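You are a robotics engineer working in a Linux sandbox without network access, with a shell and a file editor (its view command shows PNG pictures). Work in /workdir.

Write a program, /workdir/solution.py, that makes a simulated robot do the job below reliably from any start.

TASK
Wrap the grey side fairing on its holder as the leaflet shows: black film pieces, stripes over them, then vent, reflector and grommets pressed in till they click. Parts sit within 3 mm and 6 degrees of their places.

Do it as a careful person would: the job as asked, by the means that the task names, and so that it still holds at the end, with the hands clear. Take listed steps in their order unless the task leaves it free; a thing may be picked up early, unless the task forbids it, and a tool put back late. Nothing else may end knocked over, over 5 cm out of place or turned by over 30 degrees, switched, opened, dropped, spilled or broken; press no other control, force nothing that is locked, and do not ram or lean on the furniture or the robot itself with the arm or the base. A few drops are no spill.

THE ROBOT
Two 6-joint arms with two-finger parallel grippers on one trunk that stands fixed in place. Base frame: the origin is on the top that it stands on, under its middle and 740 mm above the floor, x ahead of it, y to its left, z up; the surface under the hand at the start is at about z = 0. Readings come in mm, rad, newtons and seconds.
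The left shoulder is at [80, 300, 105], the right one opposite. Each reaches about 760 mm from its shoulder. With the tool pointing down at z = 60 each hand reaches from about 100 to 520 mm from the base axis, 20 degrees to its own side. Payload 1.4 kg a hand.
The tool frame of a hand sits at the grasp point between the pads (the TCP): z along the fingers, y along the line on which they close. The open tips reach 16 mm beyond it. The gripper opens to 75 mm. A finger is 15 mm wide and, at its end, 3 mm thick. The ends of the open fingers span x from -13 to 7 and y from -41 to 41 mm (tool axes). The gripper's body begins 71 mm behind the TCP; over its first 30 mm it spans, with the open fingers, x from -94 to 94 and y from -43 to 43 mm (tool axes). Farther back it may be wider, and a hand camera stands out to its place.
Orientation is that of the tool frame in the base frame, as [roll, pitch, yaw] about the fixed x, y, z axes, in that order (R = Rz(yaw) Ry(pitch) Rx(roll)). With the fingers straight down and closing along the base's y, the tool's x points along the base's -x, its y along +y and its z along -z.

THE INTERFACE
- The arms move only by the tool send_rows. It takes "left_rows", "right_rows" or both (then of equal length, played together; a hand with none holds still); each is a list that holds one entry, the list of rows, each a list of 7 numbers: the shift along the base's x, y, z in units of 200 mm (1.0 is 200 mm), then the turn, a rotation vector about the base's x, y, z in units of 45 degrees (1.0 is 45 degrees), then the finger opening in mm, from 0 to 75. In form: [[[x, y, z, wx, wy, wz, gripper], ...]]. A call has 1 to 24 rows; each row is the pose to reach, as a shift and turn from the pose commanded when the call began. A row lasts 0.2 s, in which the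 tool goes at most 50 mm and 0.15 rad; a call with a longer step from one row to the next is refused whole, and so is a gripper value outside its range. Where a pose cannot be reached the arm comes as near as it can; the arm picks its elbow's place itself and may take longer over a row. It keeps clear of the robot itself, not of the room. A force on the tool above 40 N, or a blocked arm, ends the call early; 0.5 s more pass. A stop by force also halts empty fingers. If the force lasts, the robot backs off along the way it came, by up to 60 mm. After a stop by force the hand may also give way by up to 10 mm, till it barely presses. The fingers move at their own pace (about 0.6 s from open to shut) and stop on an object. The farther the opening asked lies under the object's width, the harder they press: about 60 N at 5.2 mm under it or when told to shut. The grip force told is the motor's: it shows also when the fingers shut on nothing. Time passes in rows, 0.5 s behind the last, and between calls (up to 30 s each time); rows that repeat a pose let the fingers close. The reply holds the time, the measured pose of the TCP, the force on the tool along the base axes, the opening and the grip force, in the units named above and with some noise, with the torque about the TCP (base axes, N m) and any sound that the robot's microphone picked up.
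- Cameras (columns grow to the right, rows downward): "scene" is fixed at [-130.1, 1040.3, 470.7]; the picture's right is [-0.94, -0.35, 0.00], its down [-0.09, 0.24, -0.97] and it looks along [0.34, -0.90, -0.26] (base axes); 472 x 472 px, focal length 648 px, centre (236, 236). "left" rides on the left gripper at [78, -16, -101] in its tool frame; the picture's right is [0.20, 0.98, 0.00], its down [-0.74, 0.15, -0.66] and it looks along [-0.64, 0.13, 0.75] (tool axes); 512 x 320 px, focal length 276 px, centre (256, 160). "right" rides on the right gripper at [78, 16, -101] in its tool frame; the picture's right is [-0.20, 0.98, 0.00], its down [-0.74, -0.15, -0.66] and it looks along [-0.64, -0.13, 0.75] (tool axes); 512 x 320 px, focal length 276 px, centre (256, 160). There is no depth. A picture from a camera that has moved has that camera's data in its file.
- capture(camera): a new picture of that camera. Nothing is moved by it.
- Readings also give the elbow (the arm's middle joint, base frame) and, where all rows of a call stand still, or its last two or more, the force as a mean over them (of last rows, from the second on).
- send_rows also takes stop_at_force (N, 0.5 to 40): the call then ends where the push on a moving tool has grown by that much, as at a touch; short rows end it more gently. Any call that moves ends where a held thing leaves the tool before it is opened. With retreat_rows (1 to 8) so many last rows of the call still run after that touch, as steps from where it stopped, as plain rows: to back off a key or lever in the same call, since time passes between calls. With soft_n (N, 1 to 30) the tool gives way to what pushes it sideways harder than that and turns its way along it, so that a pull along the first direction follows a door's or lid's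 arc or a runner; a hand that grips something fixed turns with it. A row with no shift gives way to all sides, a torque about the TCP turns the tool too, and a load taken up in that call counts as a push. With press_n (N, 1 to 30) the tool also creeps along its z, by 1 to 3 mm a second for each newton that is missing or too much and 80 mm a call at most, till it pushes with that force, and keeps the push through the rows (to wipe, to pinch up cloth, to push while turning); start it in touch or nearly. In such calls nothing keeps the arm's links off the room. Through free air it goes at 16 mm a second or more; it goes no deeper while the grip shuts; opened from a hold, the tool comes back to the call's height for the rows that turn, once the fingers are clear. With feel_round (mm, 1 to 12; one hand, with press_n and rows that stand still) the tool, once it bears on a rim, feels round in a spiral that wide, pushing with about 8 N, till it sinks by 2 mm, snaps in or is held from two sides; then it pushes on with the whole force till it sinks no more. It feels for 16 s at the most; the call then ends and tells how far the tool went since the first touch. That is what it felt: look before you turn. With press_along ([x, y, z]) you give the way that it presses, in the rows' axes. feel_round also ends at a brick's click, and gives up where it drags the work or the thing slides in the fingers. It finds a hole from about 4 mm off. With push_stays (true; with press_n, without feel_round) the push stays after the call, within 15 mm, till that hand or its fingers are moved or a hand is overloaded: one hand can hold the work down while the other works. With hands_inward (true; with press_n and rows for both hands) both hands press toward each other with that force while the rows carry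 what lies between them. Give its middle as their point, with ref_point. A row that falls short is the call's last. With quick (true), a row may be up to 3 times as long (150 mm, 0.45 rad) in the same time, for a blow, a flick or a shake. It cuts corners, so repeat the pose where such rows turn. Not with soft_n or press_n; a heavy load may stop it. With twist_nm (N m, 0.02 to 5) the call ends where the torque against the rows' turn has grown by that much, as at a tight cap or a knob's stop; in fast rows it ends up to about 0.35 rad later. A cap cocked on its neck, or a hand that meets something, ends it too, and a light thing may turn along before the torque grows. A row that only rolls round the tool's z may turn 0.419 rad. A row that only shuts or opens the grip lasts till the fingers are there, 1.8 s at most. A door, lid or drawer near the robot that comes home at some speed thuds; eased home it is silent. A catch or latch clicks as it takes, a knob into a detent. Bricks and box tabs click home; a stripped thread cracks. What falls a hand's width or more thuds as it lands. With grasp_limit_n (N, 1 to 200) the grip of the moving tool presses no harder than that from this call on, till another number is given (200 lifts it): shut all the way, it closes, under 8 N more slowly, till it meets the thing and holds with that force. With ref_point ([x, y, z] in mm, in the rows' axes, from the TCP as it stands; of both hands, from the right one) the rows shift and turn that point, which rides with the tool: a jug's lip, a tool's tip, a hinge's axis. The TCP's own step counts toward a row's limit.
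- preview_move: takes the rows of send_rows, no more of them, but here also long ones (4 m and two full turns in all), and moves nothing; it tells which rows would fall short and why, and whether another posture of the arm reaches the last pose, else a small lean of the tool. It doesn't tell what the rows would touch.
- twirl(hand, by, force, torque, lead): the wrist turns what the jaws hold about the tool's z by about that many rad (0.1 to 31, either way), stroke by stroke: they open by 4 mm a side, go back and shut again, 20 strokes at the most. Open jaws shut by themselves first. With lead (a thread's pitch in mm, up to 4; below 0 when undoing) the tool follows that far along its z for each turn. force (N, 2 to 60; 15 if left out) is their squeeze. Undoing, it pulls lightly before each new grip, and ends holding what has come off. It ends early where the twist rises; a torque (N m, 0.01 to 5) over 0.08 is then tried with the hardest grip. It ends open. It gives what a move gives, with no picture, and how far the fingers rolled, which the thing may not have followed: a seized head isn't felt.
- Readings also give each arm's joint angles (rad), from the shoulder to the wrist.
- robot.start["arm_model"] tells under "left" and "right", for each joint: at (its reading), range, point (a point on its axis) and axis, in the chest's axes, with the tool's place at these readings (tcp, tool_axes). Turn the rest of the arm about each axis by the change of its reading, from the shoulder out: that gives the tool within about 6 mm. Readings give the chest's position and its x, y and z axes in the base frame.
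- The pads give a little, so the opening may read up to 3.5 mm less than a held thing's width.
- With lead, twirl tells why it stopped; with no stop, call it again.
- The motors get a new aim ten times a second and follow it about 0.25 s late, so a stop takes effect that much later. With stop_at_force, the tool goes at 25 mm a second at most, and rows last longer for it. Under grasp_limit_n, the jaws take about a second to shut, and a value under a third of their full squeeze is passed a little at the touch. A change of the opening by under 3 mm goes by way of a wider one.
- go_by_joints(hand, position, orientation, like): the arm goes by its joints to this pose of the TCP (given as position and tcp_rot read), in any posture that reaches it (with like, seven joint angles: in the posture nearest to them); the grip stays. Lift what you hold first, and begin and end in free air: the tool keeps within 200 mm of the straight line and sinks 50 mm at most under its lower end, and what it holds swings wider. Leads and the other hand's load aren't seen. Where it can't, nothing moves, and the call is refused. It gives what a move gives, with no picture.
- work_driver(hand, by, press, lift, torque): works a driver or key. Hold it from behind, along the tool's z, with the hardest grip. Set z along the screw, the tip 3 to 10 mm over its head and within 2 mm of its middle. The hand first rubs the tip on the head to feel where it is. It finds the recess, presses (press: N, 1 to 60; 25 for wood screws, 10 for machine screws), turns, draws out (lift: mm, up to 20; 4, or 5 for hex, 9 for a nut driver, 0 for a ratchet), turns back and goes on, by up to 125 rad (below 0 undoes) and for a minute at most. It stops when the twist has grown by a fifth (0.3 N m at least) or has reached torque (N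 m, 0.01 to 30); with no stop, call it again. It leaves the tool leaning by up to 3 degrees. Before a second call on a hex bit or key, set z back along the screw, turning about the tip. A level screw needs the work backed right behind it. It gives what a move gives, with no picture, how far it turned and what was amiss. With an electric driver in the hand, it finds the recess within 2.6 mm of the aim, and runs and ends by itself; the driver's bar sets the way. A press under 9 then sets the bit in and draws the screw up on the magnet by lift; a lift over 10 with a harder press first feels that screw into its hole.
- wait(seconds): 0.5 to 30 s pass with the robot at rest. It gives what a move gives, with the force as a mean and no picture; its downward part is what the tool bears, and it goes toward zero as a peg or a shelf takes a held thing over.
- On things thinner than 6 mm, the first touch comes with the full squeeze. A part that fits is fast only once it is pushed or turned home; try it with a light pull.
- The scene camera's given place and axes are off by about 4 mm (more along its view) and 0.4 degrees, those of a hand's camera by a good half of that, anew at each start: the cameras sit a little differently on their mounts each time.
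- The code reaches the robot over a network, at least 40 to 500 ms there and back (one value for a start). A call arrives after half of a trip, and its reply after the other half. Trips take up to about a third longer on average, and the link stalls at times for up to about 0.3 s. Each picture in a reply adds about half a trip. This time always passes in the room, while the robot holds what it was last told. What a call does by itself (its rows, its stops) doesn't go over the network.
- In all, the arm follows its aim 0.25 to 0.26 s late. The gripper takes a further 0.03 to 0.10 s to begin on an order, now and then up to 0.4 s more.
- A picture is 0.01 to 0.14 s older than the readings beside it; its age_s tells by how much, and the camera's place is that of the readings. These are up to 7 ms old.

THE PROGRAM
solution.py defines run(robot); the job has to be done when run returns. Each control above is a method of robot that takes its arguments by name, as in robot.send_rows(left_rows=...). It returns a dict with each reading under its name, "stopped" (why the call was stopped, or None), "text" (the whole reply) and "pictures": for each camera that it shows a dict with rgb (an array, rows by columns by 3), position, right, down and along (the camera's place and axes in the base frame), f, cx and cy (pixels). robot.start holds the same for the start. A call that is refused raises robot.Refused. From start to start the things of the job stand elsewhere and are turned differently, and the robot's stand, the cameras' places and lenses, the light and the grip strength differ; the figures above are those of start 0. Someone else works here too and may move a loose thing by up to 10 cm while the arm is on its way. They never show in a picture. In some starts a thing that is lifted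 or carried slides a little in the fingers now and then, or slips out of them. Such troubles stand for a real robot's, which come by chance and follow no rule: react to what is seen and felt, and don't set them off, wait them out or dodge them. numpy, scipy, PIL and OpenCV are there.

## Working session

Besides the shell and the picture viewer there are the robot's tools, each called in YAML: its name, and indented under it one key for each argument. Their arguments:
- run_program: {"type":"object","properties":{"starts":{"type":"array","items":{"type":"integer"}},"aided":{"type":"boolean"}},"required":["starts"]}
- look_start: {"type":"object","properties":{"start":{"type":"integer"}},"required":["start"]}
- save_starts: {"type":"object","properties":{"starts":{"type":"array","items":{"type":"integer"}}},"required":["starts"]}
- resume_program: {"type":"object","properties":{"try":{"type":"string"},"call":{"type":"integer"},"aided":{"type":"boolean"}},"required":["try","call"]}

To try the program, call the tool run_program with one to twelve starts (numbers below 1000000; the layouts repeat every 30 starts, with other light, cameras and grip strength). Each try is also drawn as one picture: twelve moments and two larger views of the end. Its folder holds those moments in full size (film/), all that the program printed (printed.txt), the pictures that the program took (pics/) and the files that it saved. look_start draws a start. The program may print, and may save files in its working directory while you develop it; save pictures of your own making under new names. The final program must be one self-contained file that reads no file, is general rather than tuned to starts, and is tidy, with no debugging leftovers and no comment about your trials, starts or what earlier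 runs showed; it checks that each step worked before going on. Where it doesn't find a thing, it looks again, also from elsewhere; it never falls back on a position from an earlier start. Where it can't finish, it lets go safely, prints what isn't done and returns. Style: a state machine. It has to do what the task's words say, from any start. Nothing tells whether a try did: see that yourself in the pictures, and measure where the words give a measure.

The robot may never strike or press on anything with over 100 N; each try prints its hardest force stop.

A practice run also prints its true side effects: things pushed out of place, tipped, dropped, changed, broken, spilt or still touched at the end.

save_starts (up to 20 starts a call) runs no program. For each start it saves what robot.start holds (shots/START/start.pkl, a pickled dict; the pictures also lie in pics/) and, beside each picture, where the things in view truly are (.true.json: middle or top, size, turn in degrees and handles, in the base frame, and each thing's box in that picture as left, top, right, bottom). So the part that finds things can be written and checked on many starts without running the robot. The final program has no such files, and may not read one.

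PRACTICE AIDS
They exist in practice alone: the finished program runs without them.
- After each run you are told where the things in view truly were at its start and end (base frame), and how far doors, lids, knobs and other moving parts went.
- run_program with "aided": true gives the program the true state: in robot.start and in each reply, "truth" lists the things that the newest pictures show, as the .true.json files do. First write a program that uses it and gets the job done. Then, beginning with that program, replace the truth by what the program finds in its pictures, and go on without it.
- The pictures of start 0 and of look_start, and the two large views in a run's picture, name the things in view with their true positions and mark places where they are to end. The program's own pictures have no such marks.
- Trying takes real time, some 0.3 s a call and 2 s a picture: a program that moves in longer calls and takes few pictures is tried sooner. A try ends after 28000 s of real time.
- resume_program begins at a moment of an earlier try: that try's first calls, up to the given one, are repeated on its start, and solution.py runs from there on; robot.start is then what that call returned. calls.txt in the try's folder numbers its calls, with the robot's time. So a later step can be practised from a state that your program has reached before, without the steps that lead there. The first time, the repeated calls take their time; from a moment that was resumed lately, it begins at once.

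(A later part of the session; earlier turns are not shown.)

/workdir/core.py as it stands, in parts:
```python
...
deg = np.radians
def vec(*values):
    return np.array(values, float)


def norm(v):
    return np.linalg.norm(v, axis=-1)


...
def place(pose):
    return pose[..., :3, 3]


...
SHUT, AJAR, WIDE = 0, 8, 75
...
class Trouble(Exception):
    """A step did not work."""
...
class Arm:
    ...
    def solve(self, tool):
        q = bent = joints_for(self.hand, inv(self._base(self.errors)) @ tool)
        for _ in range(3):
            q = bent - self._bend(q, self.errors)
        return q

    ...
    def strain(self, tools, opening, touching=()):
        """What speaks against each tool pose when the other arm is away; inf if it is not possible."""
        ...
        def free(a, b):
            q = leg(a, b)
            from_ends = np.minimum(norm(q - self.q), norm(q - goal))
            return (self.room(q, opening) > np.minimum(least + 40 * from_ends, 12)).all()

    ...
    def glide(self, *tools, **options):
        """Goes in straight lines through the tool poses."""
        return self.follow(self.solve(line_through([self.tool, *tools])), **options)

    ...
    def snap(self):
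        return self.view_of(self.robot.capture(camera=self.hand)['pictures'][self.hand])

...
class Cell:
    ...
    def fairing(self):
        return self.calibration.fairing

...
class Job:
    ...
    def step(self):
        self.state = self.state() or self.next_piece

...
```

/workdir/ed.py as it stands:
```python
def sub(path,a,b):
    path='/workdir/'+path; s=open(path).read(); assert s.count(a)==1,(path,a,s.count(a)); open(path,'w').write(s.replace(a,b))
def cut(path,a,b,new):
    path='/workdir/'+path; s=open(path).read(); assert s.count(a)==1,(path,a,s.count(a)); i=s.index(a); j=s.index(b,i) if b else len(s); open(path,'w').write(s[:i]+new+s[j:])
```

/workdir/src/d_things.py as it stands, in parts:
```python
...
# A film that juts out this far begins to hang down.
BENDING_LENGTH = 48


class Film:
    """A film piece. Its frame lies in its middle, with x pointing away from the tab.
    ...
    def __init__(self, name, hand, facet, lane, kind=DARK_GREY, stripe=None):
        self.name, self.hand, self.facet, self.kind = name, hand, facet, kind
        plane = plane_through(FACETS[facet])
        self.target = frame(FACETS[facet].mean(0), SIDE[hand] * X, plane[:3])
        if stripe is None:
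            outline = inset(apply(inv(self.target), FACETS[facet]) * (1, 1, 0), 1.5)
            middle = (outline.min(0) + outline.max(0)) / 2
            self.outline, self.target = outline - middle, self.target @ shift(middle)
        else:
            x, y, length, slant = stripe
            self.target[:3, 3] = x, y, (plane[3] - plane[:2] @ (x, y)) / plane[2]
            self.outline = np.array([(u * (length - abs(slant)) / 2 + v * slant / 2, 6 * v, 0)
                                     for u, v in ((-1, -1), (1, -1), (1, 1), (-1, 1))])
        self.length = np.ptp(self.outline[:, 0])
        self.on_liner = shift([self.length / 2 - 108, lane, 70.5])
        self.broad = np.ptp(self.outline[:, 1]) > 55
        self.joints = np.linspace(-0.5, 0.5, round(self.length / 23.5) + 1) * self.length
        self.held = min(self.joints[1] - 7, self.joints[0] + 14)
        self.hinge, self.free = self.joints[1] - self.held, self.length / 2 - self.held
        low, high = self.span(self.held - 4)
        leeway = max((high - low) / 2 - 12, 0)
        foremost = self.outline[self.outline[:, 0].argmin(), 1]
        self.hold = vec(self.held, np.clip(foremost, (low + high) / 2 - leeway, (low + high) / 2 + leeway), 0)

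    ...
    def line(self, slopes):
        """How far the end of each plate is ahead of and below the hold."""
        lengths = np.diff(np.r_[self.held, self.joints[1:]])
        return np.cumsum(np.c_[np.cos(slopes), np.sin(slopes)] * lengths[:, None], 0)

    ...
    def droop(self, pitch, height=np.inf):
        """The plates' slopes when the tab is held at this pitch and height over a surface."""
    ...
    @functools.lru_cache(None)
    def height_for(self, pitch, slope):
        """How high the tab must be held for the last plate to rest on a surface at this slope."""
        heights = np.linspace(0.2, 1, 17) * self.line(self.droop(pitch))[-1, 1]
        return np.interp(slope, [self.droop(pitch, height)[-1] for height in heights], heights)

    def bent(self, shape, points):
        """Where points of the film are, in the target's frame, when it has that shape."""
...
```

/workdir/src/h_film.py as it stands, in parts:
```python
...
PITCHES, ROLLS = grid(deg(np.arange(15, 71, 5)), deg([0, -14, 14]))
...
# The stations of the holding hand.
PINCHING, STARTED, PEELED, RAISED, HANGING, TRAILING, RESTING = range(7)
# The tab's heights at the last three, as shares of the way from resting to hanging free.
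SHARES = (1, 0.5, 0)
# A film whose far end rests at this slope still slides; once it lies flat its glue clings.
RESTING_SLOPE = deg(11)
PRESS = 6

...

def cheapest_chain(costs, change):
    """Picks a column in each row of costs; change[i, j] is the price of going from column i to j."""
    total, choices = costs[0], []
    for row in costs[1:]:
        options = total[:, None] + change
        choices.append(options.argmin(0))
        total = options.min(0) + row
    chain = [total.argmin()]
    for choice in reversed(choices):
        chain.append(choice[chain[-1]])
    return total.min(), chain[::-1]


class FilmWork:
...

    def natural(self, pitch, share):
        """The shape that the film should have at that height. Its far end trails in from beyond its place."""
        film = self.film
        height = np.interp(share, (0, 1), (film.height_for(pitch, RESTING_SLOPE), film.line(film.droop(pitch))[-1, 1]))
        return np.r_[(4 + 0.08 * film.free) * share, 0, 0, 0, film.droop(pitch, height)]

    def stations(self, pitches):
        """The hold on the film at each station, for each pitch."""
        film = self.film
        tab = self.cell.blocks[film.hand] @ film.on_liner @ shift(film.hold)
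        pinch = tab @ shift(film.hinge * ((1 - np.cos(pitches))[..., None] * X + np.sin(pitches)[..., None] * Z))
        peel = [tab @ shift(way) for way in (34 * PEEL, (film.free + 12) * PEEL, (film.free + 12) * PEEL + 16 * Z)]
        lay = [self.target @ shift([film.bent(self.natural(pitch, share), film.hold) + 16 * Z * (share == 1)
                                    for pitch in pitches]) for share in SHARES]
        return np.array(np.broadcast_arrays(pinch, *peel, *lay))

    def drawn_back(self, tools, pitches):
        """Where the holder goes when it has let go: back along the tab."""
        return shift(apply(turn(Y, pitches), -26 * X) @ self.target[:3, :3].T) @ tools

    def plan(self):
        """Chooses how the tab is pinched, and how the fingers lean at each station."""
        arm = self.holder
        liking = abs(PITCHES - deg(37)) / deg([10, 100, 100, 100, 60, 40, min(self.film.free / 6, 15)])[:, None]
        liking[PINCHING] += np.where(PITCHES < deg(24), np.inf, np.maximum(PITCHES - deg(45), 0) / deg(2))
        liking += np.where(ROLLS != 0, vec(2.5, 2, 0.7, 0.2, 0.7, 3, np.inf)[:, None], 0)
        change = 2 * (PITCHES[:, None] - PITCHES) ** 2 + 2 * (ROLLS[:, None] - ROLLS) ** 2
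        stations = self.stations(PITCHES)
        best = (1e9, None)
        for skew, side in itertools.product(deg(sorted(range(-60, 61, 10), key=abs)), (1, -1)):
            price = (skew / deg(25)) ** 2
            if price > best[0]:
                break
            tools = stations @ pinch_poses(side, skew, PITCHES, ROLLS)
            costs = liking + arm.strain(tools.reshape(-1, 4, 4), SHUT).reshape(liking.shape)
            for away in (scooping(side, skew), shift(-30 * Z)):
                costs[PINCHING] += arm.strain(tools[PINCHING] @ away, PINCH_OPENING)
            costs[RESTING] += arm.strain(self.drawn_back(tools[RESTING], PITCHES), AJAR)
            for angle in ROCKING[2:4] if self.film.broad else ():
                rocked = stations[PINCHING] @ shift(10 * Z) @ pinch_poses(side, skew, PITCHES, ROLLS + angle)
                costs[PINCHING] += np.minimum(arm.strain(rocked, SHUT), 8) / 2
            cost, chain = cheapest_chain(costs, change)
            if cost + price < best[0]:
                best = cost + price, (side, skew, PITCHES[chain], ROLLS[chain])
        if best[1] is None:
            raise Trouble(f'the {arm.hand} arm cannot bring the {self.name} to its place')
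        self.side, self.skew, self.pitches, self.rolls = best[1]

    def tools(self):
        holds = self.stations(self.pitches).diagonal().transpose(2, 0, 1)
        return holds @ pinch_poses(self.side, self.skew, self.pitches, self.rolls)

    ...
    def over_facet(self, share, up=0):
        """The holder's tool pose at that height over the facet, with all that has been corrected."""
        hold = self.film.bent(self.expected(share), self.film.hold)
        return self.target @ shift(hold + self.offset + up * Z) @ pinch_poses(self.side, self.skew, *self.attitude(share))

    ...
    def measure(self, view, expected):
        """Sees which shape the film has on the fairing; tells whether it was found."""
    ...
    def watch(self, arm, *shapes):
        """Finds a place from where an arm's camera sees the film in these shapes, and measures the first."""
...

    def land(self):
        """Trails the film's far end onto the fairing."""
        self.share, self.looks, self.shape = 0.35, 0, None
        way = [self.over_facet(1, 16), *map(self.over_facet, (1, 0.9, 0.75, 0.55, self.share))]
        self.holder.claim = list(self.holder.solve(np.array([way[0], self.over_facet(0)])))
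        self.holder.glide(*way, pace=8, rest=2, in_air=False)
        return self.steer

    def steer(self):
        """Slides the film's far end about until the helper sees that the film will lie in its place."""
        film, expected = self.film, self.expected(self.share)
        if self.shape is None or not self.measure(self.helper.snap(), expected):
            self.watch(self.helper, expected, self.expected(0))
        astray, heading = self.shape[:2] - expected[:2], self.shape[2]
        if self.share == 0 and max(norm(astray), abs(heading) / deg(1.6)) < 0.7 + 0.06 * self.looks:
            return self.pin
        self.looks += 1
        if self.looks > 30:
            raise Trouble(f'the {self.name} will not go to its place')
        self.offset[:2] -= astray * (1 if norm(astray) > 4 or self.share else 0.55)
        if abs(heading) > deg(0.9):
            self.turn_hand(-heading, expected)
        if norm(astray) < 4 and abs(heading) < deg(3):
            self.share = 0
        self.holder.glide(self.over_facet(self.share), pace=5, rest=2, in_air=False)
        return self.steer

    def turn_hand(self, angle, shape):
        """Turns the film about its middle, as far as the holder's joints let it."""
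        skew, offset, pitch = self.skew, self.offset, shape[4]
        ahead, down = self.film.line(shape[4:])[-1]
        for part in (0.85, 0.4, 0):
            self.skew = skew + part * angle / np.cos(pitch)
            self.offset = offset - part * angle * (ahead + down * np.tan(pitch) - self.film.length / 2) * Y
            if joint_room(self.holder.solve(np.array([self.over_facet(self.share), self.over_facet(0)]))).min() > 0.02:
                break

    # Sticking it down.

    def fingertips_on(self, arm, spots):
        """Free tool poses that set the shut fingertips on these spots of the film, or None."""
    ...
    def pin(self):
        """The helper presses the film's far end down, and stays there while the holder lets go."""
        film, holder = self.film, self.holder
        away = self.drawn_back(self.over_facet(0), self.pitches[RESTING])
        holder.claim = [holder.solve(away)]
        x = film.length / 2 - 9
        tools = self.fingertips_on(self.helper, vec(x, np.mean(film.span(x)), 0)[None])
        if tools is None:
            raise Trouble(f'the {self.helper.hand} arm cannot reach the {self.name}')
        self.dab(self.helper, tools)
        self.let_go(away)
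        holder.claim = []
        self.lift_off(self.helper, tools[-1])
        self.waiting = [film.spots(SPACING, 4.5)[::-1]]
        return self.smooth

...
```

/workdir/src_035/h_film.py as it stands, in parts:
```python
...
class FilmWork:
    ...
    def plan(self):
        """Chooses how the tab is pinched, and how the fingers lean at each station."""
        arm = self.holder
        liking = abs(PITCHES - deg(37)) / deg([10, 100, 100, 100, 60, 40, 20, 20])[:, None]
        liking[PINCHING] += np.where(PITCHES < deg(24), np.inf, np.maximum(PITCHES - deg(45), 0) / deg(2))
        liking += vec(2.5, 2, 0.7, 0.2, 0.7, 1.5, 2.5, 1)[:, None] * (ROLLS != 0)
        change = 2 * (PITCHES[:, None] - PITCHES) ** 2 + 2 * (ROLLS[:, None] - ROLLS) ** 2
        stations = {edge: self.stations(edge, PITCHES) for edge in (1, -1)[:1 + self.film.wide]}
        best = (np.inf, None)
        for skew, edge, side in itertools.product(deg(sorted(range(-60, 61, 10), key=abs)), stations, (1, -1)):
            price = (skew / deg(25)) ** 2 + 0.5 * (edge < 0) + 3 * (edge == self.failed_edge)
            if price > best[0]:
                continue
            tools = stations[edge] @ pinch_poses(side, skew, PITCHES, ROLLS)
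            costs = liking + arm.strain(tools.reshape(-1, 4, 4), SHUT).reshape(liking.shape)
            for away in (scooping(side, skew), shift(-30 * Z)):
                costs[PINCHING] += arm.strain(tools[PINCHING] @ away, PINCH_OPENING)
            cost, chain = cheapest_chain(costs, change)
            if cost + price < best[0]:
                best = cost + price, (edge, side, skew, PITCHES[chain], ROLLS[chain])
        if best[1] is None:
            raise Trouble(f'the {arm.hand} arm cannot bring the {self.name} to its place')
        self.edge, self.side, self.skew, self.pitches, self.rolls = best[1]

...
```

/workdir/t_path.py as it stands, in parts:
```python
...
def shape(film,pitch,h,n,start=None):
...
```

```bash
cd /workdir; cat src/f_find.py src/g_cell.py src/j_job.py; cat t_hinge.py
```

```text
# ---------------------------------------------------------------------------- finding things

FREE = vec(30, 30, 30, 0.15, 0.15, 0.15)
NEARLY_KNOWN = vec(3, 3, 2, 0.015, 0.015, 0.015)


def step_up(value, level, width):
    return np.clip((value - level) / width + 0.5, 0, 1)


def whiteness(light, warm, red):
    return 2 * step_up(light, 0.75, 0.3) * step_up(-np.hypot(warm, red), -0.22, 0.12) - 1


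def finger_edges(view, pose):
    pieces = finger_pieces(view.opening)
    edges = Edges.outline(pieces, [DARK_GREY] * len(pieces), view, pose)
    return edges[edges.points[:, 2] > -50]


def fairing_edges(view, pose, done):
    """The edges that the fairing shows when the things in done are on it."""
    eye = apply(inv(pose), view.eye)
    rim, foot = Edges.polygon(RIM, GREY, 4), Edges.polygon(FOOT, GREY, 4)
    several = [rim[rim.facing(eye) < 0], foot[foot.facing(eye) > 0.1]]
    wrapped = {film.facet for film in FILMS if film.name in done}
    for name, facet in FACETS.items():
        if name not in wrapped:
            several.append(Edges.line(facet[-1], facet[0], CREASE, 4))
            if not wrapped:
                several.append(Edges.line(facet[0], facet[1], CREASE, 4))
    for film in FILMS[:4]:
        if film.name in done:
            edges = Edges.polygon(film.outline, DARK, 4).at(done[film.name])
            several.append(edges[edges.points[:, 2] > 41])
    openings = [Edges.circle(hole, 5.4, WOODEN) for k, hole in enumerate(LUG_HOLES) if f'grommet {k + 1}' not in done]
    if 'vent' not in done:
        openings += [Edges.polygon(SLOT, DARK, 3), Edges.circle(REFLECTOR_HOLE, 3.3, DARK)]
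    edges = Edges.join(several + [e[e.facing(eye) > -0.1] for e in openings])
    return edges[~FAIRING.hides(edges.points, eye)]


def fit_fairing(view, guess, done, spread=FREE, reaches=(10, 7, 5, 3, 2, 2)):
    """The fairing's pose in the view, or None."""
    fit = Fit([view], lambda v, pose: fairing_edges(v, pose, done), guess, spread, reaches)
    return fit if fit.found >= 45 and fit.share > 0.62 else None


def spot_fairing(view, low, high):
    """Looks for the grey fairing on its wooden holder in this area."""
    pose, score = match_plan(view, 28, low, high, lambda light, warm, red: 1 - 2 * step_up(warm, 0.22, 0.15),
                             [(TRAY * 1.1, -0.6), (FOOT, 1)], deg(np.arange(-120, -59, 5)))
    return fit_fairing(view, pose, (), reaches=(16, 12, 10, 7, 5, 3, 2, 2)) if score > 0.3 else None


def fit_block(view, guess, films, spread=FREE, reaches=(10, 7, 5, 3, 2, 2)):
    """The pose of a liner block that bears these films, or None."""
    border = Edges.polygon(LINER, BRIGHT, 4)
    several = []
    for film in films:
        low, high = film.span(-83 - film.on_liner[0, 3]) + film.on_liner[1, 3]
        border = border[(border.points[:, 0] > -80) | (abs(border.points[:, 1] - (low + high) / 2) > (high - low) / 2 + 3)]
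        edges = Edges.polygon(film.outline, film.kind, 3).at(film.on_liner)
        several.append(edges[edges.points[:, 0] > -80])
    edges = Edges.join([border] + several)
    fit = Fit([view], lambda v, pose: edges, guess, spread, reaches)
    return fit if fit.found >= 50 and fit.share > 0.7 else None


def spot_block(view, films, low, high):
    """Looks for a liner block that bears these films in this area."""
    pattern = [(LINER * 1.22, -0.7), (LINER, 1)] + [(apply(f.on_liner, f.outline), -1) for f in films]
    pose, score = match_plan(view, 70, low, high, whiteness, pattern, deg(np.arange(-60, 61, 4)))
    return fit_block(view, pose, films, reaches=(14, 10, 7, 5, 3, 2, 2)) if score > 0.3 else None


def fit_film(view, film, target, expected):
    """The shape, near the expected one, of a film whose far end rests on the fairing; or None."""
    slopes = expected[4:]
    flat = Edges.polygon(film.outline, film.kind, 2)
    flat = flat[flat.points[:, 0] > (film.held if slopes.any() else -np.inf)]
    height = np.r_[0, 0, 0, 0, np.diff(film.joints) * np.cos(slopes)]
    prior = (np.diag(np.r_[10, 15, 0.2, 0.04, 0.03, np.where(slopes[1:] > 0.02, 0.07, 0.02)] ** -2.0)
             + np.outer(height, height) / 2.5 ** 2)

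    def placed(shape, points):
        return apply(target, film.bent(shape, points))

    def fitted(shape):
        for reach in (10, 7, 5, 3, 2, 2):
            edges = flat[view.shows(placed(shape, flat.points))]
            if len(edges) < 20:
                return 0, 0, shape
            points, along, outward = (placed(shape, edges.points + 0.3 * way) for way in (0, edges.along, edges.outward))
            seen = Edges(points, unit(along - points), unit(outward - points), edges.kinds)
            normal, misses, found = search_edges(view, seen, reach)
            moved = view.project(np.array([placed(shape + step, edges.points) for step in 1e-3 * np.eye(len(shape))]))
            rates = 1e3 * ((moved - view.project(points)) * normal).sum(-1).T
            step, _, count = best_step(rates, misses, found, reach, prior * 2.5, shape - expected)
            shape = shape + step
        return count, count / len(edges), shape

    swings = np.arange(-21, 22, 7) / film.free
    count, share, shape = max((fitted(expected + np.r_[x, -film.held * swing, swing, 0, 0 * slopes])
                               for x in (0, -7, 7) for swing in swings), key=lambda fit: fit[0])
    return shape if count >= 20 and share > 0.55 else None


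def part_colours(view):
    """For each pixel, how much it looks like black plastic, and how much like the reflector's lens."""
    light, warm, red = view.colours()
    return (step_up(-light, -0.5, 0.14) * step_up(-warm, -0.33, 0.14),
            step_up(warm, 0.88, 0.2) * step_up(-red / np.maximum(warm, 0.1), -0.615, 0.04))


def spot_parts(view):
    """Blobs that may be loose parts: for each its place, its kind and how unlike that kind it is."""
    spots = []
    black, orange = part_colours(view)
    blocked = cv2.dilate(view.covered, np.ones((3, 3)), borderValue=1)
    for mask, kinds in ((black, ((VENT, 70, 30), (GROMMET, 22, 19))), (orange, ((REFLECTOR, 23, 20),))):
        mask = cv2.morphologyEx(((mask > 0.5) & (view.covered == 0)).astype(np.uint8), cv2.MORPH_OPEN, np.ones((3, 3)))
        for outline in cv2.findContours(mask, cv2.RETR_EXTERNAL, cv2.CHAIN_APPROX_NONE)[0]:
            centre, size, _ = cv2.minAreaRect(outline)
            point = view.on_level(vec(*centre) + 0.5, 11)
            size = (np.sort(size)[::-1] + 1) * view.depth(point) / view.focal
            doubt, kind = min(((abs(np.log(size / usual)).sum(), kind) for kind, *usual in kinds), key=lambda k: k[0])
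            doubt += 0.25 * blocked[outline[:, 0, 1], outline[:, 0, 0]].any()
            if doubt < 1.1 and view.depth(point) < 520:
                spots.append((point, kind, doubt))
    return spots


def match_part(view, part, near, attitudes, reach):
    """For each attitude of the part: how well it matches within reach of a point, and on which ray."""
    scale = 1.2 * view.focal / view.depth(near)
    half, wander = int(part.radius / 1.2) + 4, int(reach / 1.2)
    cells = np.arange(-half - wander, half + wander + 1)
    centre = view.project(near)
    black, orange = part_colours(view)
    evidence = (2 * np.dstack([black, orange, np.maximum(black, orange * part.lens)]) - 1) * (view.covered == 0)[..., None]
    evidence[[0, -1]] = evidence[:, [0, -1]] = 0
    patch = sample(evidence.astype(np.float32), centre + scale * np.dstack(np.meshgrid(cells, cells)))
    scores, rays = [], []
    for attitude in attitudes:
        pose, drawing = shift(near) @ attitude @ shift(-part.middle), np.zeros((6 * half + 3,) * 2 + (3,), np.float32)
        paints = [(piece, (1, 0, 0)) for piece in part.pieces]
        if part.lens:
            paints = (paints[:-1] + [(part.pieces[-1], (0, 1, 0))])[::1 if apply(inv(pose), view.eye)[2] > 0 else -1]
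        for piece, paint in paints:
            fill(drawing, 3 * ((view.project(apply(pose, piece)) - centre) / scale + half + 0.5), paint)
        kernel = cv2.resize(drawing, None, fx=1 / 3, fy=1 / 3, interpolation=cv2.INTER_AREA)
        inside = kernel.sum(-1)
        kernel[..., 2] = inside - cv2.dilate(inside, np.ones((3, 3)), iterations=3)
        _, score, _, spot = cv2.minMaxLoc(cv2.matchTemplate(patch, kernel / abs(kernel).sum(), cv2.TM_CCORR))
        scores.append(score)
        rays.append(view.ray(centre + scale * (vec(*spot) - wander)))
    return np.array(scores), np.array(rays)


def fit_jointly(views, part, pose, tilt):
    """Fits the part in views whose cameras may each be a little off."""
    views = [copy.copy(view) for view in views]
    for _ in range(2):
        for view in views:
            alone = Fit([view], part.edges, pose, (4, 4, 4, 1e-4, 1e-4, 1e-4), (8, 5, 3))
            view.camera = shift(place(pose) - place(alone.pose)) @ view.camera
        fit = Fit(views, part.edges, pose, (2, 2, 2, tilt, tilt, 0.1), (4, 3, 2))
        pose = fit.pose
    return fit


def recognise(views, part, near):
    """The pose of such a part near a point, from views in different directions, or None."""
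    def match(attitudes, reach):
        scores, rays = map(np.array, zip(*(match_part(view, part, near, attitudes, reach) for view in views)))
        across = np.eye(3) - rays[..., None] * rays[..., None, :]
        pull = sum(a @ view.eye for a, view in zip(across, views)) + 0.01 * near
        return scores.mean(0), np.linalg.solve(across.sum(0) + 0.01 * np.eye(3), pull[..., None])[..., 0]

    scores, middles = match(part.attitudes[::3], 24)
    near = middles[scores.argmax()]
    scores, middles = match(part.attitudes, 8)
    upright = part.attitudes[:, 2, 2] > 0.99
    best = (0.55, None)
    for k in [*np.argsort(-scores * upright)[:1 + 2 * (not part.round)], *np.argsort(-scores * ~upright)[:5]]:
        if scores[k] > 0.45:
            pose = shift(middles[k]) @ part.attitudes[k] @ shift(-part.middle)
            fit = fit_jointly(views, part, pose, 0.02 if upright[k] else 0.15)
            best = max(best, (fit.share + 0.06 * upright[k], fit.pose), key=lambda b: b[0])
    return best[1]


def fit_part(view, part, guess, spread, reaches=(12, 9, 6, 4, 3, 2)):
    """The part's pose in the view, or None."""
    fit = Fit([view], part.edges, guess, spread, reaches)
    return fit if fit.found >= 14 and fit.share > 0.55 else None


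# ------------------------------------------------------------------------- the bench as a whole

class Cell:
    """The robot at its bench, and what it knows of the things there."""

    def __init__(self, robot):
        self.bench = Bench()
        self.arms = {hand: Arm(robot, hand, self.bench) for hand in SIDE}
        left, right = self.arms.values()
        left.other, right.other = right, left
        self.calibration = Calibration([left, right])
        self.blocks = {}
        self.done = {}
        self.search = Search(self)

    @property
    def fairing(self):
        return self.calibration.fairing

    def park(self, arm):
        side = SIDE[arm.hand]
        ahead, x, y, z = grid([0.55, 0.75], [330, 290, 370], [380, 440, 320], [210, 250, 290])
        tools = frame(np.c_[x, side * y, z], -X, np.c_[ahead, 0 * x + 0.15 * side, 0 * x - 0.82])
        tool = arm.choose(tools, np.arange(len(tools), dtype=float), 15)
        if tool is None:
            raise Trouble(f'the {arm.hand} arm finds no place to wait')
        if norm(place(tool) - place(arm.tool)) > 10:
            arm.travel(tool)

    def sight_fairing(self, arm, view, search=False):
        """Fits the fairing in the view and calibrates with it; gives the fit or None."""
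        fit = None if self.fairing is None else fit_fairing(view, self.fairing, self.done)
        if fit is None and search:
            fit = spot_fairing(view, (100, -420), (520, 320))
        if fit is not None:
            self.calibration.add(arm, view, fit)
            self.bench.set_fairing(self.fairing)
        return fit

    def find_fairing(self, arm):
        for y in (-50, -190, 90, -50):
            guess = shift([300, y, 0]) @ turn(Z, deg(-90)) if self.fairing is None else self.fairing
            view = arm.look_at(apply(guess, RIM + 2 * Z), 390, vec(0.45, -0.3 * SIDE[arm.hand] + y / 1000, -0.85),
                               AJAR)
            if view is not None and self.sight_fairing(arm, view, search=True):
                return
        raise Trouble('the fairing is not to be seen')

    def calibrate(self, arm):
        """Finds the camera's true mount from the fingers, and the arm's errors from views of the fairing."""
        side = SIDE[arm.hand]
        views = [arm.view_of(arm.robot.start['pictures'][arm.hand])]
        views[0].opening = arm.robot.start[arm.hand + '_opening']
        self.find_fairing(arm)
        for toward, wrist in (((0.5, -0.3, -0.8), (0, 0)), ((0.1, -0.5, -0.85), (-0.4, 0.8)),
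                              ((0.6, -0.1, -0.8), (0.6, -0.2)), ((0.7, -0.55, -0.5), (0, -1.2)),
                              ((0.2, -0.8, -0.55), (-0.6, 1.5)), ((0.5, -0.6, -0.6), (-0.7, -0.4)),
                              ((0.3, -0.2, -0.9), (0.3, 0.6)), ((0.6, -0.4, -0.7), (0.3, -0.7))):
            view = arm.look_at(apply(self.fairing, RIM + 2 * Z), 280, vec(*toward) * (1, side, 1), AJAR,
                               wrist=side * vec(*wrist), stiffness=1.5)
            if view is not None and self.sight_fairing(arm, view, search=True):
                views.append(view)
        if len(views) < 5:
            raise Trouble(f'the {arm.hand} camera sees the fairing too badly')
        for view in views:
            view.camera = arm.told_mount
            view.covered[:] = 0
        fit = Fit(views, finger_edges, np.eye(4), (2, 2, 2, 1e-4, 1e-4, 1e-4), (9, 6, 4, 2, 2))
        arm.mount = inv(fit.pose) @ arm.told_mount
        for _ in range(3):
            self.calibration.improve()
        self.bench.set_fairing(self.fairing)

    def films_on(self, hand):
        return [film for film in FILMS if film.hand == hand and film.name not in self.done]

    def set_block(self, hand, pose):
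        self.blocks[hand] = pose
        self.bench.set_block(hand, pose)

    def find_block(self, arm):
        side = SIDE[arm.hand]
        around = self.blocks.get(arm.hand, shift(place(self.fairing) + (115, 320 * side, 0)))
        for aside, toward in (((0, 0, 0), (0.5, 0, -0.85)), ((-70, -60 * side, 0), (0.3, -0.2 * side, -0.9)),
                              ((0, 90 * side, 0), (0.6, 0.1 * side, -0.8))):
            view = arm.look_at(apply(around, LINER + 3 * Z) + aside, 300, vec(*toward))
            fit = view and spot_block(view, self.films_on(arm.hand), place(around) - 220, place(around) + 220)
            if fit:
                middle = apply(fit.pose, 70 * Z)
                self.set_block(arm.hand, frame(middle * (1, 1, 0), fit.pose[:3, 0], Z))
                return
        raise Trouble(f'the {arm.hand} liner block is not to be seen')

    def survey(self):
        for arm in self.arms.values():
            up = shift(75 * Z) @ arm.tool
            outward = unit(np.cross(Z, place(up) - shoulder(arm.hand)))
            arm.glide(frame(place(up), up[:3, 0], apply(turn(outward, deg(-20)), -Z)))
        self.park(self.arms['right'])
        for arm in self.arms.values():
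            self.calibrate(arm)
            self.park(arm)
        for arm in self.arms.values():
            self.find_block(arm)
            self.park(arm)
        del self.bench.solids['unknown']


# ----------------------------------------------------------------------------------- the job

class Job:
    """The state machine. A state is a method that returns the next state."""

    def __init__(self, robot):
        self.cell = Cell(robot)
        self.queue = ([FilmWork(self.cell, film) for film in FILMS]
                      + [PartWork(self.cell, part) for part in PARTS for _ in part.places])
        self.state = self.survey

    def survey(self):
        self.cell.survey()
        return self.next_piece

    def next_piece(self):
        self.work = self.queue.pop(0) if self.queue else None
        return self.finish if self.work is None else self.work.begin

    def finish(self):
        for arm in self.cell.arms.values():
            self.cell.park(arm)
        self.queue = None

    def step(self):
        self.state = self.state() or self.next_piece

    def run(self):
        while self.queue is not None:
            self.step()


def run(robot):
    Job(robot).run()
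import sys,numpy as np,cv2,core
from core import *
from ck import *
from shots import gam
from PIL import Image
run='036_start73'; J=job('035_start73',116); R=rec(run); print(sorted(R)[:5])
w=J.work; f=w.film; print(f.outline[:,:2].round(1),f.joints,f.held,f.hold(1))
ims=[]
for call in (118,122,144):
    h=R[call][1]['camera']; pic=R[call][2]['pictures'][h]
    for a in J.cell.arms.values(): a.take_in(R[max(k for k in R if k<call and R[k][0]!='capture')][2])
    v=J.cell.arms[h].view_of(pic)
    if call<144:
        fit=fit_block(v,J.cell.blocks[h],J.cell.films_on(h),NEARLY_KNOWN); B=fit.pose
        print(call,'tips in film frame',apply(inv(B@f.on_liner),place(v.tool)))
    im=cv2.resize(gam(pic['rgb'],0.5),None,fx=7,fy=7,interpolation=cv2.INTER_CUBIC)
    def dot(p,c):
        u=(v.project(p)*7).astype(int); cv2.circle(im,tuple(u.tolist()),2,c,-1)
    if call<144:
        for p in Edges.polygon(f.outline,DARK,2).points: dot(apply(B@f.on_liner,p),(255,255,0))
        for x in f.joints[1:-1]:
            for y in np.arange(*f.span(x),2): dot(apply(B@f.on_liner,vec(x,y,0)),(0,255,0))
    for z in range(-15,16,5):
        for x in (0,12,26): dot(apply(v.tool,vec(x,0,z)),(255,0,0))
    im=im[::-1,::-1][150*7:270*7,200*7:300*7]; ims.append(im)
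Image.fromarray(np.hstack(ims)).save('v/m.png')
```

```bash
cd /workdir; cat src/c_see.py
```

```text
# ---------------------------------------------------------------------------------- pictures

WIDTH, HEIGHT = 512, 320
WOOD = vec(1.22, 1.04, 0.74)
# What marks an edge: weights on the rise, from inside to outside, of brightness, warmth and redness.
DARK = [(3.3, 0, 0)] * 2
BRIGHT = [(-3.3, 0, 0)] * 2
CREASE = [(9, 0, 0), (-9, 0, 0)]
GREY = [(0, 3.5, 0)] * 2
WOODEN = [(0, -3.5, 0)] * 2
DARK_GREY = [(3.3, 0, 0), (0, 3.5, 0)]
RED = [(0, 0, -1.5)] * 2
TEAL = [(0, 0, 1.8)] * 2
ORANGE = [(0, -1.2, 0)] * 2


def sample(image, pixels):
    """The image at pixels[n, ..., 2]."""
    flat = (pixels.reshape(len(pixels), -1, 2) - 0.5).astype(np.float32)
    values = cv2.remap(image, flat[..., 0], flat[..., 1], cv2.INTER_LINEAR, borderMode=cv2.BORDER_REPLICATE)
    return values.reshape(pixels.shape[:-1] + image.shape[2:])


def fill(image, polygon, value=1):
    points = np.round((np.clip(polygon, -4000, 4000) - 0.5) * 8).astype(np.int32)
    cv2.fillConvexPoly(image, cv2.convexHull(points), value, cv2.LINE_8, 3)


def wood_colour(rgb):
    """Colour of the bench in this picture, or None if too little of it shows."""
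    pixels = cv2.blur(rgb, (3, 3))[::3, ::3].reshape(-1, 3) + 3.0
    warm, red = np.log(pixels[:, 0] / pixels[:, 2]), np.log(pixels[:, 0] / pixels[:, 1])
    wood = (warm > 0.34) & (warm < 0.75) & (red > 0.08) & (red < 0.36) & (pixels[:, 1] > 30)
    return np.median(pixels[wood], 0) if wood.mean() > 0.05 else None


class View:
    """A picture as brightness (the bench is 1), warmth and redness, with its camera's pose."""

    def __init__(self, rgb, wood, focal, camera):
        r, g, b = cv2.split((rgb * (WOOD / wood)).astype(np.float32))
        self.layers = np.dstack([(r + g + b) / 3, cv2.GaussianBlur(r - b, (0, 0), 0.6),
                                 cv2.GaussianBlur(r - g, (0, 0), 0.6)])
        self.focal, self.camera = focal, camera
        self.covered = np.zeros((HEIGHT, WIDTH), np.uint8)

    @property
    def eye(self):
        return place(self.camera)

    def depth(self, points):
        return (points - self.eye) @ self.camera[:3, 2]

    def project(self, points):
        p = (points - self.eye) @ self.camera[:3, :3]
        return p[..., :2] / np.maximum(p[..., 2:], 1) * self.focal + (WIDTH / 2, HEIGHT / 2)

    def ray(self, pixels):
        flat = (pixels - vec(WIDTH / 2, HEIGHT / 2)) / self.focal
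        return unit(flat @ self.camera[:3, :2].T + self.camera[:3, 2])

    def on_level(self, pixels, z):
        ray = self.ray(pixels)
        return self.eye + ray * (z - self.eye[2]) / np.minimum(ray[..., 2:], -1e-3)

    def shows(self, points, border=3):
        """Which points are in the picture and not behind the robot."""
        pixels = self.project(points)
        inside = ((pixels > border) & (pixels < (WIDTH - border, HEIGHT - border))).all(-1)
        column, row = np.moveaxis(np.where(inside[..., None], pixels, 0).astype(int), -1, 0)
        return inside & (self.depth(points) > 20) & (self.covered[row, column] == 0)

    def cover(self, pieces, grow):
        mask = np.zeros_like(self.covered)
        for piece in pieces:
            if self.depth(piece).max() > 10:
                fill(mask, self.project(piece))
        self.covered |= cv2.dilate(mask, np.ones((2 * grow + 1,) * 2, np.uint8))

    def without(self, pieces, grow):
        """A copy of the view with these pieces covered."""
        view = copy.copy(self)
        view.covered = self.covered.copy()
        view.cover(pieces, grow)
        return view

    def colours(self, pixels=None):
        """Brightness, and warmth and redness relative to it, at the pixels or in the whole picture."""
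        smooth = cv2.GaussianBlur(self.layers, (0, 0), 0.8)
        light, warm, red = np.moveaxis(smooth if pixels is None else sample(smooth, pixels), -1, 0)
        return light, warm / (light + 0.1), red / (light + 0.1)


class Edges:
    """Points on a model's edges, each with its direction, the way out and the kind of its contrast."""

    def __init__(self, points, along, outward, kinds):
        self.points, self.along, self.outward = points, along, outward
        self.kinds = np.broadcast_to(kinds, (len(points), 2, 3))

    def __getitem__(self, chosen):
        return Edges(self.points[chosen], self.along[chosen], self.outward[chosen], self.kinds[chosen])

    def __len__(self):
        return len(self.points)

    @classmethod
    def join(cls, several):
        return cls(*(np.concatenate([getattr(e, name) for e in several])
                     for name in ('points', 'along', 'outward', 'kinds')))

    @classmethod
    def line(cls, a, b, kind, spacing, up=Z):
        """The edge from a to b of a face that lies on its left."""
        t = spaced(a, b, spacing, 2)[:-1, None]
        along = np.tile(unit(b - a), (len(t), 1))
        return cls(a + t * (b - a), along, unit(np.cross(along, up)), kind)

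    @classmethod
    def polygon(cls, points, kind, spacing, up=Z):
        return cls.join([cls.line(a, b, kind, spacing, up) for a, b in sides(points)])

    @classmethod
    def circle(cls, centre, radius, kind, count=12):
        outward = apply(turn(Z, np.arange(count) * 2 * np.pi / count), X)
        return cls(centre + radius * outward, np.cross(Z, outward), outward, kind)

    @classmethod
    def outline(cls, pieces, kinds, view, pose, spacing=2.5):
        """The silhouette of convex pieces at that pose, a point every few pixels."""
        flat = [view.project(apply(pose, piece)) for piece in pieces]
        hulls = [cv2.convexHull(u.astype(np.float32), returnPoints=False)[:, 0] for u in flat]
        eye = apply(inv(pose), view.eye)
        found = []
        for piece, u, hull, kind in zip(pieces, flat, hulls, kinds):
            following = np.roll(hull, -1)
            ends = np.r_[0, np.cumsum(norm(u[following] - u[hull]))]
            at = np.arange(spacing / 2, min(ends[-1], 3000), spacing)
            k = np.searchsorted(ends, at) - 1
            a, b = piece[hull[k]], piece[following[k]]
            points = a + ((at - ends[k]) / np.diff(ends)[k])[:, None] * (b - a)
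            found.append(cls(points, unit(b - a), unit(np.cross(b - a, points - eye)), kind))
        edges = cls.join(found)
        pixel = np.median(norm(edges.points - eye)) / view.focal
        probe = view.project(apply(pose, edges.points + 1.5 * pixel * edges.outward))
        free = np.ones(len(edges), bool)
        for u, hull in zip(flat, hulls):
            a, side = u[hull], u[np.roll(hull, -1)] - u[hull]
            off = probe[:, None] - a
            free &= (side[:, 0] * off[..., 1] - side[:, 1] * off[..., 0]).min(1) < 0
        return edges[free]

    def at(self, pose):
        r = pose[:3, :3].T
        return Edges(apply(pose, self.points), self.along @ r, self.outward @ r, self.kinds)

    def facing(self, eye):
        return (unit(eye - self.points) * self.outward).sum(-1)


def search_edges(view, edges, reach):
    """Looks across each edge for its contrast: the edge's normal in the picture, how many pixels
    out the contrast lies, and whether it was found."""
    pixels = view.project(edges.points)
    along = unit(view.project(edges.points + 0.5 * edges.along) - pixels)
    normal = along[:, ::-1] * (1, -1)
    normal *= np.sign(((view.project(edges.points + 0.5 * edges.outward) - pixels) * normal).sum(1))[:, None]
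    offsets = np.arange(-reach - 1.5, reach + 1.6, 0.5)
    spots = pixels[:, None] + offsets[:, None] * normal[:, None]
    profile = sample(view.layers, spots[:, :, None] + vec(-1, 0, 1)[:, None] * along[:, None, None]).mean(2)
    rise, offsets = profile[:, 4:] - profile[:, :-4], offsets[2:-2]
    score = np.einsum('nsc,nkc->nsk', rise, edges.kinds).max(-1)
    contrast = score / (0.5 * (profile[:, 4:, 0] + profile[:, :-4, 0]) + 0.15)
    peak = (score[:, 1:-1] >= score[:, :-2]) & (score[:, 1:-1] >= score[:, 2:])
    liking = np.minimum(contrast, 1.2 + 0.2 * contrast) * np.exp(-0.5 * (offsets / reach) ** 2)
    best = np.argmax(liking[:, 1:-1] * peak, 1) + 1
    rows = np.arange(len(best))
    before, here, after = (score[rows, best + k] for k in (-1, 0, 1))
    fine = 0.25 * (before - after) / np.minimum(before - 2 * here + after, -1e-6)
    return normal, offsets[best] + np.clip(fine, -0.5, 0.5), peak[rows, best - 1] & (contrast[rows, best] > 0.35)


def best_step(slopes, misses, found, reach, prior, strayed):
    """A robust least-squares step toward found edges, its information, and how many of them then agree."""
    step = np.zeros(len(prior))
    for scale in (reach / 2, reach / 3, reach / 5, reach / 5):
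        weights = found / (1 + ((misses - slopes @ step) / scale) ** 2) / max(0.6, reach / 3) ** 2
        info = (slopes.T * weights) @ slopes
        step = np.linalg.solve(info + prior, slopes.T @ (weights * misses) - prior @ strayed)
    return step, info, int((found & (abs(misses - slopes @ step) < 1)).sum())


class Fit:
    """Fits a model's pose to the edges in some views.

    edges_in(view, pose) gives the edges, in the model's frame, that the view should show. spread is
    how far the pose may stray from the first guess (shift and turn, model axes), and reaches are
    the search widths in pixels, one for each round.
    """

    def __init__(self, views, edges_in, pose, spread, reaches):
        self.pose, prior = pose, np.diag(1 / np.square(spread))
        for reach in reaches:
            rows = [self._measure(view, edges_in(view, self.pose), reach) for view in views]
            slopes, misses, found = (np.concatenate(column) for column in zip(*rows))
            step, self.info, self.found = best_step(slopes, misses, found, reach, prior, step_of(inv(pose) @ self.pose))
            self.pose = self.pose @ nudge(step)
        self.seen = len(found)
        self.share = self.found / max(self.seen, 1)

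    def _measure(self, view, edges, reach):
        edges = edges[view.shows(apply(self.pose, edges.points))]
        if not len(edges):
            return np.zeros((0, 6)), np.zeros(0), np.zeros(0, bool)
        placed = edges.at(self.pose)
        normal, misses, found = search_edges(view, placed, reach)
        pixels = view.project(placed.points)
        slope = np.stack([((view.project(placed.points + 0.1 * axis) - pixels) * normal).sum(1) / 0.1
                          for axis in self.pose[:3, :3].T], 1)
        return np.c_[slope, np.cross(edges.points, slope)], misses, found


def match_plan(view, z, low, high, evidence, pattern, headings, cell=4.0):
    """Finds a pattern on the level z within an area: its best pose and how well it matches.

    evidence(light, warm, red) rates the picture's colours; pattern holds (polygon, weight) pairs,
    each drawn over the ones before it.
    """
    x, y = np.meshgrid(np.arange(low[0], high[0], cell), np.arange(low[1], high[1], cell))
    points = np.dstack([x, y, np.full(x.shape, z)])
    plan = (evidence(*view.colours(view.project(points))) * view.shows(points)).astype(np.float32)
    half = int(max(norm(polygon[:, :2]).max() for polygon, _ in pattern) / cell) + 1
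    best = (None, -np.inf)
    for heading in headings:
        kernel = np.zeros((2 * half + 1,) * 2, np.float32)
        for polygon, weight in pattern:
            fill(kernel, apply(turn(Z, heading), polygon)[:, :2] / cell + half + 0.5, weight)
        score = cv2.filter2D(plan, -1, kernel / abs(kernel).sum(), borderType=cv2.BORDER_CONSTANT)
        spot = np.unravel_index(score.argmax(), score.shape)
        if score[spot] > best[1]:
            best = shift(points[spot] * (1, 1, 0)) @ turn(Z, heading), score[spot]
    return best
```

```bash
cd /workdir; cp -r src src_046; cat ed.py; python3 - <<'E'
from ed import *
p='src/h_film.py'
sub(p,'''PINCHING, STARTED, PEELED, RAISED, HANGING, TRAILING, RESTING = range(7)
# The tab's heights at the last three, as shares of the way from resting to hanging free.
SHARES = (1, 0.5, 0)
''','''PINCHING, STARTED, PEELED, RAISED, HANGING, TRAILING, RESTING, LYING = range(8)
# The tab's heights at the last four, as shares of the way from resting to hanging free or to lying flat.
SHARES = (1, 0.5, 0, -1)
''')
cut(p,'    def natural(self','    def stations(','''    def natural(self, pitch, share):
        """The shape that the film should have at that height. Its far end trails in from beyond its place."""
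        film = self.film
        height = np.interp(share, (-1, 0, 1), film.heights(pitch))
        return np.r_[(4 + 0.08 * film.free) * max(share, 0), 0, 0, 0, film.droop(pitch, height)]

''')
sub(p,'''deg([10, 100, 100, 100, 60, 40, min(self.film.free / 6, 15)])[:, None]''','''deg([10, 100, 100, 100, 60, 40, 20, 20])[:, None]''')
sub(p,'''vec(2.5, 2, 0.7, 0.2, 0.7, 3, np.inf)[:, None], 0)''','''vec(2.5, 2, 0.7, 0.2, 0.7, 3, np.inf, np.inf)[:, None], 0)''')
sub(p,'''costs[RESTING] += arm.strain(self.drawn_back(tools[RESTING], PITCHES), AJAR)''','''costs[LYING] += arm.strain(self.drawn_back(tools[LYING], PITCHES), AJAR)''')
sub(p,'''            cost, chain = cheapest_chain(costs, change)''','''            cost, chain = cheapest_chain(costs, change * vec(1, 1, 1, 1, 1, 3, 30)[:, None, None])''')
sub(p,'''def cheapest_chain(costs, change):
    """Picks a column in each row of costs; change[i, j] is the price of going from column i to j."""
    total, choices = costs[0], []
    for row in costs[1:]:
''','''def cheapest_chain(costs, changes):
    """Picks a column in each row of costs; changes[k, i, j] is the price of going on from column i to j."""
    total, choices = costs[0], []
    for row, change in zip(costs[1:], changes):
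''')
sub(p,'''# A film whose far end rests at this slope still slides; once it lies flat its glue clings.
RESTING_SLOPE = deg(11)
''','')
cut(p,'    def land(self)','    def turn_hand(','''    def land(self):
        """Trails the film's far end onto the fairing."""
        self.share, self.looks, self.shape = 0.35, 0, None
        way = [self.over_facet(1, 16), *map(self.over_facet, (1, 0.9, 0.75, 0.55, self.share))]
        self.holder.claim = list(self.holder.solve(np.array([way[0], self.over_facet(0), self.over_facet(-1)])))
        self.holder.glide(*way, pace=8, rest=2, in_air=False)
        return self.steer

    def tab_astray(self, expected):
        return self.film.bent(self.shape, self.film.hold) - self.film.bent(expected, self.film.hold)

    def steer(self):
        """Slides the film's far end about until the helper sees that the film will lie in its place."""
        expected = self.expected(self.share)
        if self.shape is None or not self.measure(self.helper.snap(), expected):
            self.watch(self.helper, expected, self.expected(-1))
        astray, heading = self.shape[:2] - expected[:2], self.shape[2]
        if self.share == 0 and max(norm(astray), abs(heading) / deg(1.6)) < 0.7 + 0.06 * self.looks:
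            self.looks = 0
            return self.lower
        self.looks += 1
        if self.looks > 30:
            raise Trouble(f'the {self.name} will not go to its place')
        self.offset[:2] -= astray * (1 if norm(astray) > 4 or self.share else 0.6)
        self.offset[2] = np.clip(self.offset[2] - 0.5 * self.tab_astray(expected)[2], -4, 4)
        if abs(heading) > deg(0.9):
            self.turn_hand(-heading, expected)
        if norm(astray) < 4 and abs(heading) < deg(3):
            self.share = 0
        # Coming from above each time takes up the joints' play in the way that the last descent will.
        _, resting, hanging = self.film.heights(self.pitches[RESTING])
        above = self.over_facet(min(self.share + 7 / (hanging - resting), 0.7))
        self.holder.glide(above, self.over_facet(self.share), pace=5, rest=2, in_air=False)
        return self.steer

    def lower(self):
        """Lets the film down step by step. Its far end now clings, and the tab is kept in line with it."""
        lying, resting, _ = self.film.heights(self.pitches[RESTING])
        self.looks += self.share == -1
        shares = np.linspace(self.share, max(self.share - 22 / (resting - lying), -1), 4)[1:]
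        self.share, expected = shares[-1], self.expected(shares[-1])
        self.holder.glide(*map(self.over_facet, shares), pace=5, rest=2, in_air=False)
        if not self.measure(self.helper.snap(), expected):
            self.watch(self.helper, expected, self.expected(-1))
        astray = self.tab_astray(expected) - self.shape[0] * X
        if self.share == -1 and (abs(astray[1]) < 1.3 or self.looks > 2):
            return self.pin
        self.offset -= astray * (0.4, 0.8, 0.5)
        self.offset[2] = np.clip(self.offset[2], -4, 4)
        return self.lower

''')
sub(p,"for part in (0.85, 0.4, 0):","for part in (0.7, 0.35, 0):")
sub(p,"np.array([self.over_facet(self.share), self.over_facet(0)]))).min() > 0.02","np.array([self.over_facet(self.share), self.over_facet(-1)]))).min() > 0.02")
sub(p,"away = self.drawn_back(self.over_facet(0), self.pitches[RESTING])","away = self.drawn_back(self.over_facet(-1), self.pitches[LYING])")
p='src/d_things.py'
sub(p,'''    def height_for(self, pitch, slope):
        """How high the tab must be held for the last plate to rest on a surface at this slope."""
        heights = np.linspace(0.2, 1, 17) * self.line(self.droop(pitch))[-1, 1]
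        return np.interp(slope, [self.droop(pitch, height)[-1] for height in heights], heights)
''','''    def heights(self, pitch):
        """How high over a surface the tab is when the film lies flat, rests on its far end, and hangs free."""
        heights = np.linspace(0.2, 1, 17) * self.line(self.droop(pitch))[-1, 1]
        lying = 4 + 10 * np.sin(pitch)
        resting = np.interp(RESTING_SLOPE, [self.droop(pitch, height)[-1] for height in heights], heights)
        return lying, max(resting, lying + 3), heights[-1]
''')
sub(p,'''BENDING_LENGTH = 48
''','''BENDING_LENGTH = 48
# A film whose far end rests at this slope still slides; once it lies flat its glue clings.
RESTING_SLOPE = deg(11)
''')
sub(p,"self.held = min(self.joints[1] - 7, self.joints[0] + 14)","self.held = min(self.joints[1] - 9.5, self.joints[0] + 14)")
E
cat t_plan.py; cat build.py
```

```text
def sub(path,a,b):
    path='/workdir/'+path; s=open(path).read(); assert s.count(a)==1,(path,a,s.count(a)); open(path,'w').write(s.replace(a,b))
def cut(path,a,b,new):
    path='/workdir/'+path; s=open(path).read(); assert s.count(a)==1,(path,a,s.count(a)); i=s.index(a); j=s.index(b,i) if b else len(s); open(path,'w').write(s[:i]+new+s[j:])
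from scene import *
import sys,time
for i in map(int,sys.argv[1:] or range(30)):
    c=cell(i); out=[]
    for f in FILMS:
        if f.hand not in c.blocks: out.append('?'); continue
        w=FilmWork(c,f)
        try: w.plan()
        except Trouble: out.append('FAIL'); continue
        s="%+d p%d/%d s%d r"%(w.side,*np.degrees(w.pitches[[0,6]]).round(),round(np.degrees(w.skew)))+"".join(str(int(r!=0)) for r in w.rolls)
        h=w.holder; h.q=h.solve(w.over_facet(0)); h.opening=h.grip=0; w.shape=w.expected(0)
        pitch=w.pitches[RESTING]
        away=w.drawn_back(w.over_facet(0),pitch)
        h.claim=[h.solve(away)]
        x = f.length / 2 - 9
        t=w.fingertips_on(w.helper, vec(x, np.mean(f.span(x)), 0)[None])
        s+=' j%.2f'%joint_room(h.claim[0])+(' NOPIN' if t is None else ' l%.0f'%np.degrees(np.arccos(min(1,-t[0][:3,2]@w.target[:3,2]))))
        h.claim=[]
        out.append(s)
    print(i,' | '.join(out),flush=True)
"""build.py [final | dev x_foo.py [RUN CALL]]"""
import glob,sys
src=''.join(open(f).read() for f in sorted(glob.glob('/workdir/src/*.py'))).rstrip()+'\n'
open('/workdir/core.py','w').write(src)
a=sys.argv
if len(a)>1:
    res=f'RESUME={(a[3],int(a[4])) if len(a)>4 else None}\n'
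    open('/workdir/solution.py','w').write(src if a[1]=='final' else src+'\n\n'+res+open('/workdir/hook.py').read()+'\n'+open(a[2]).read())
```

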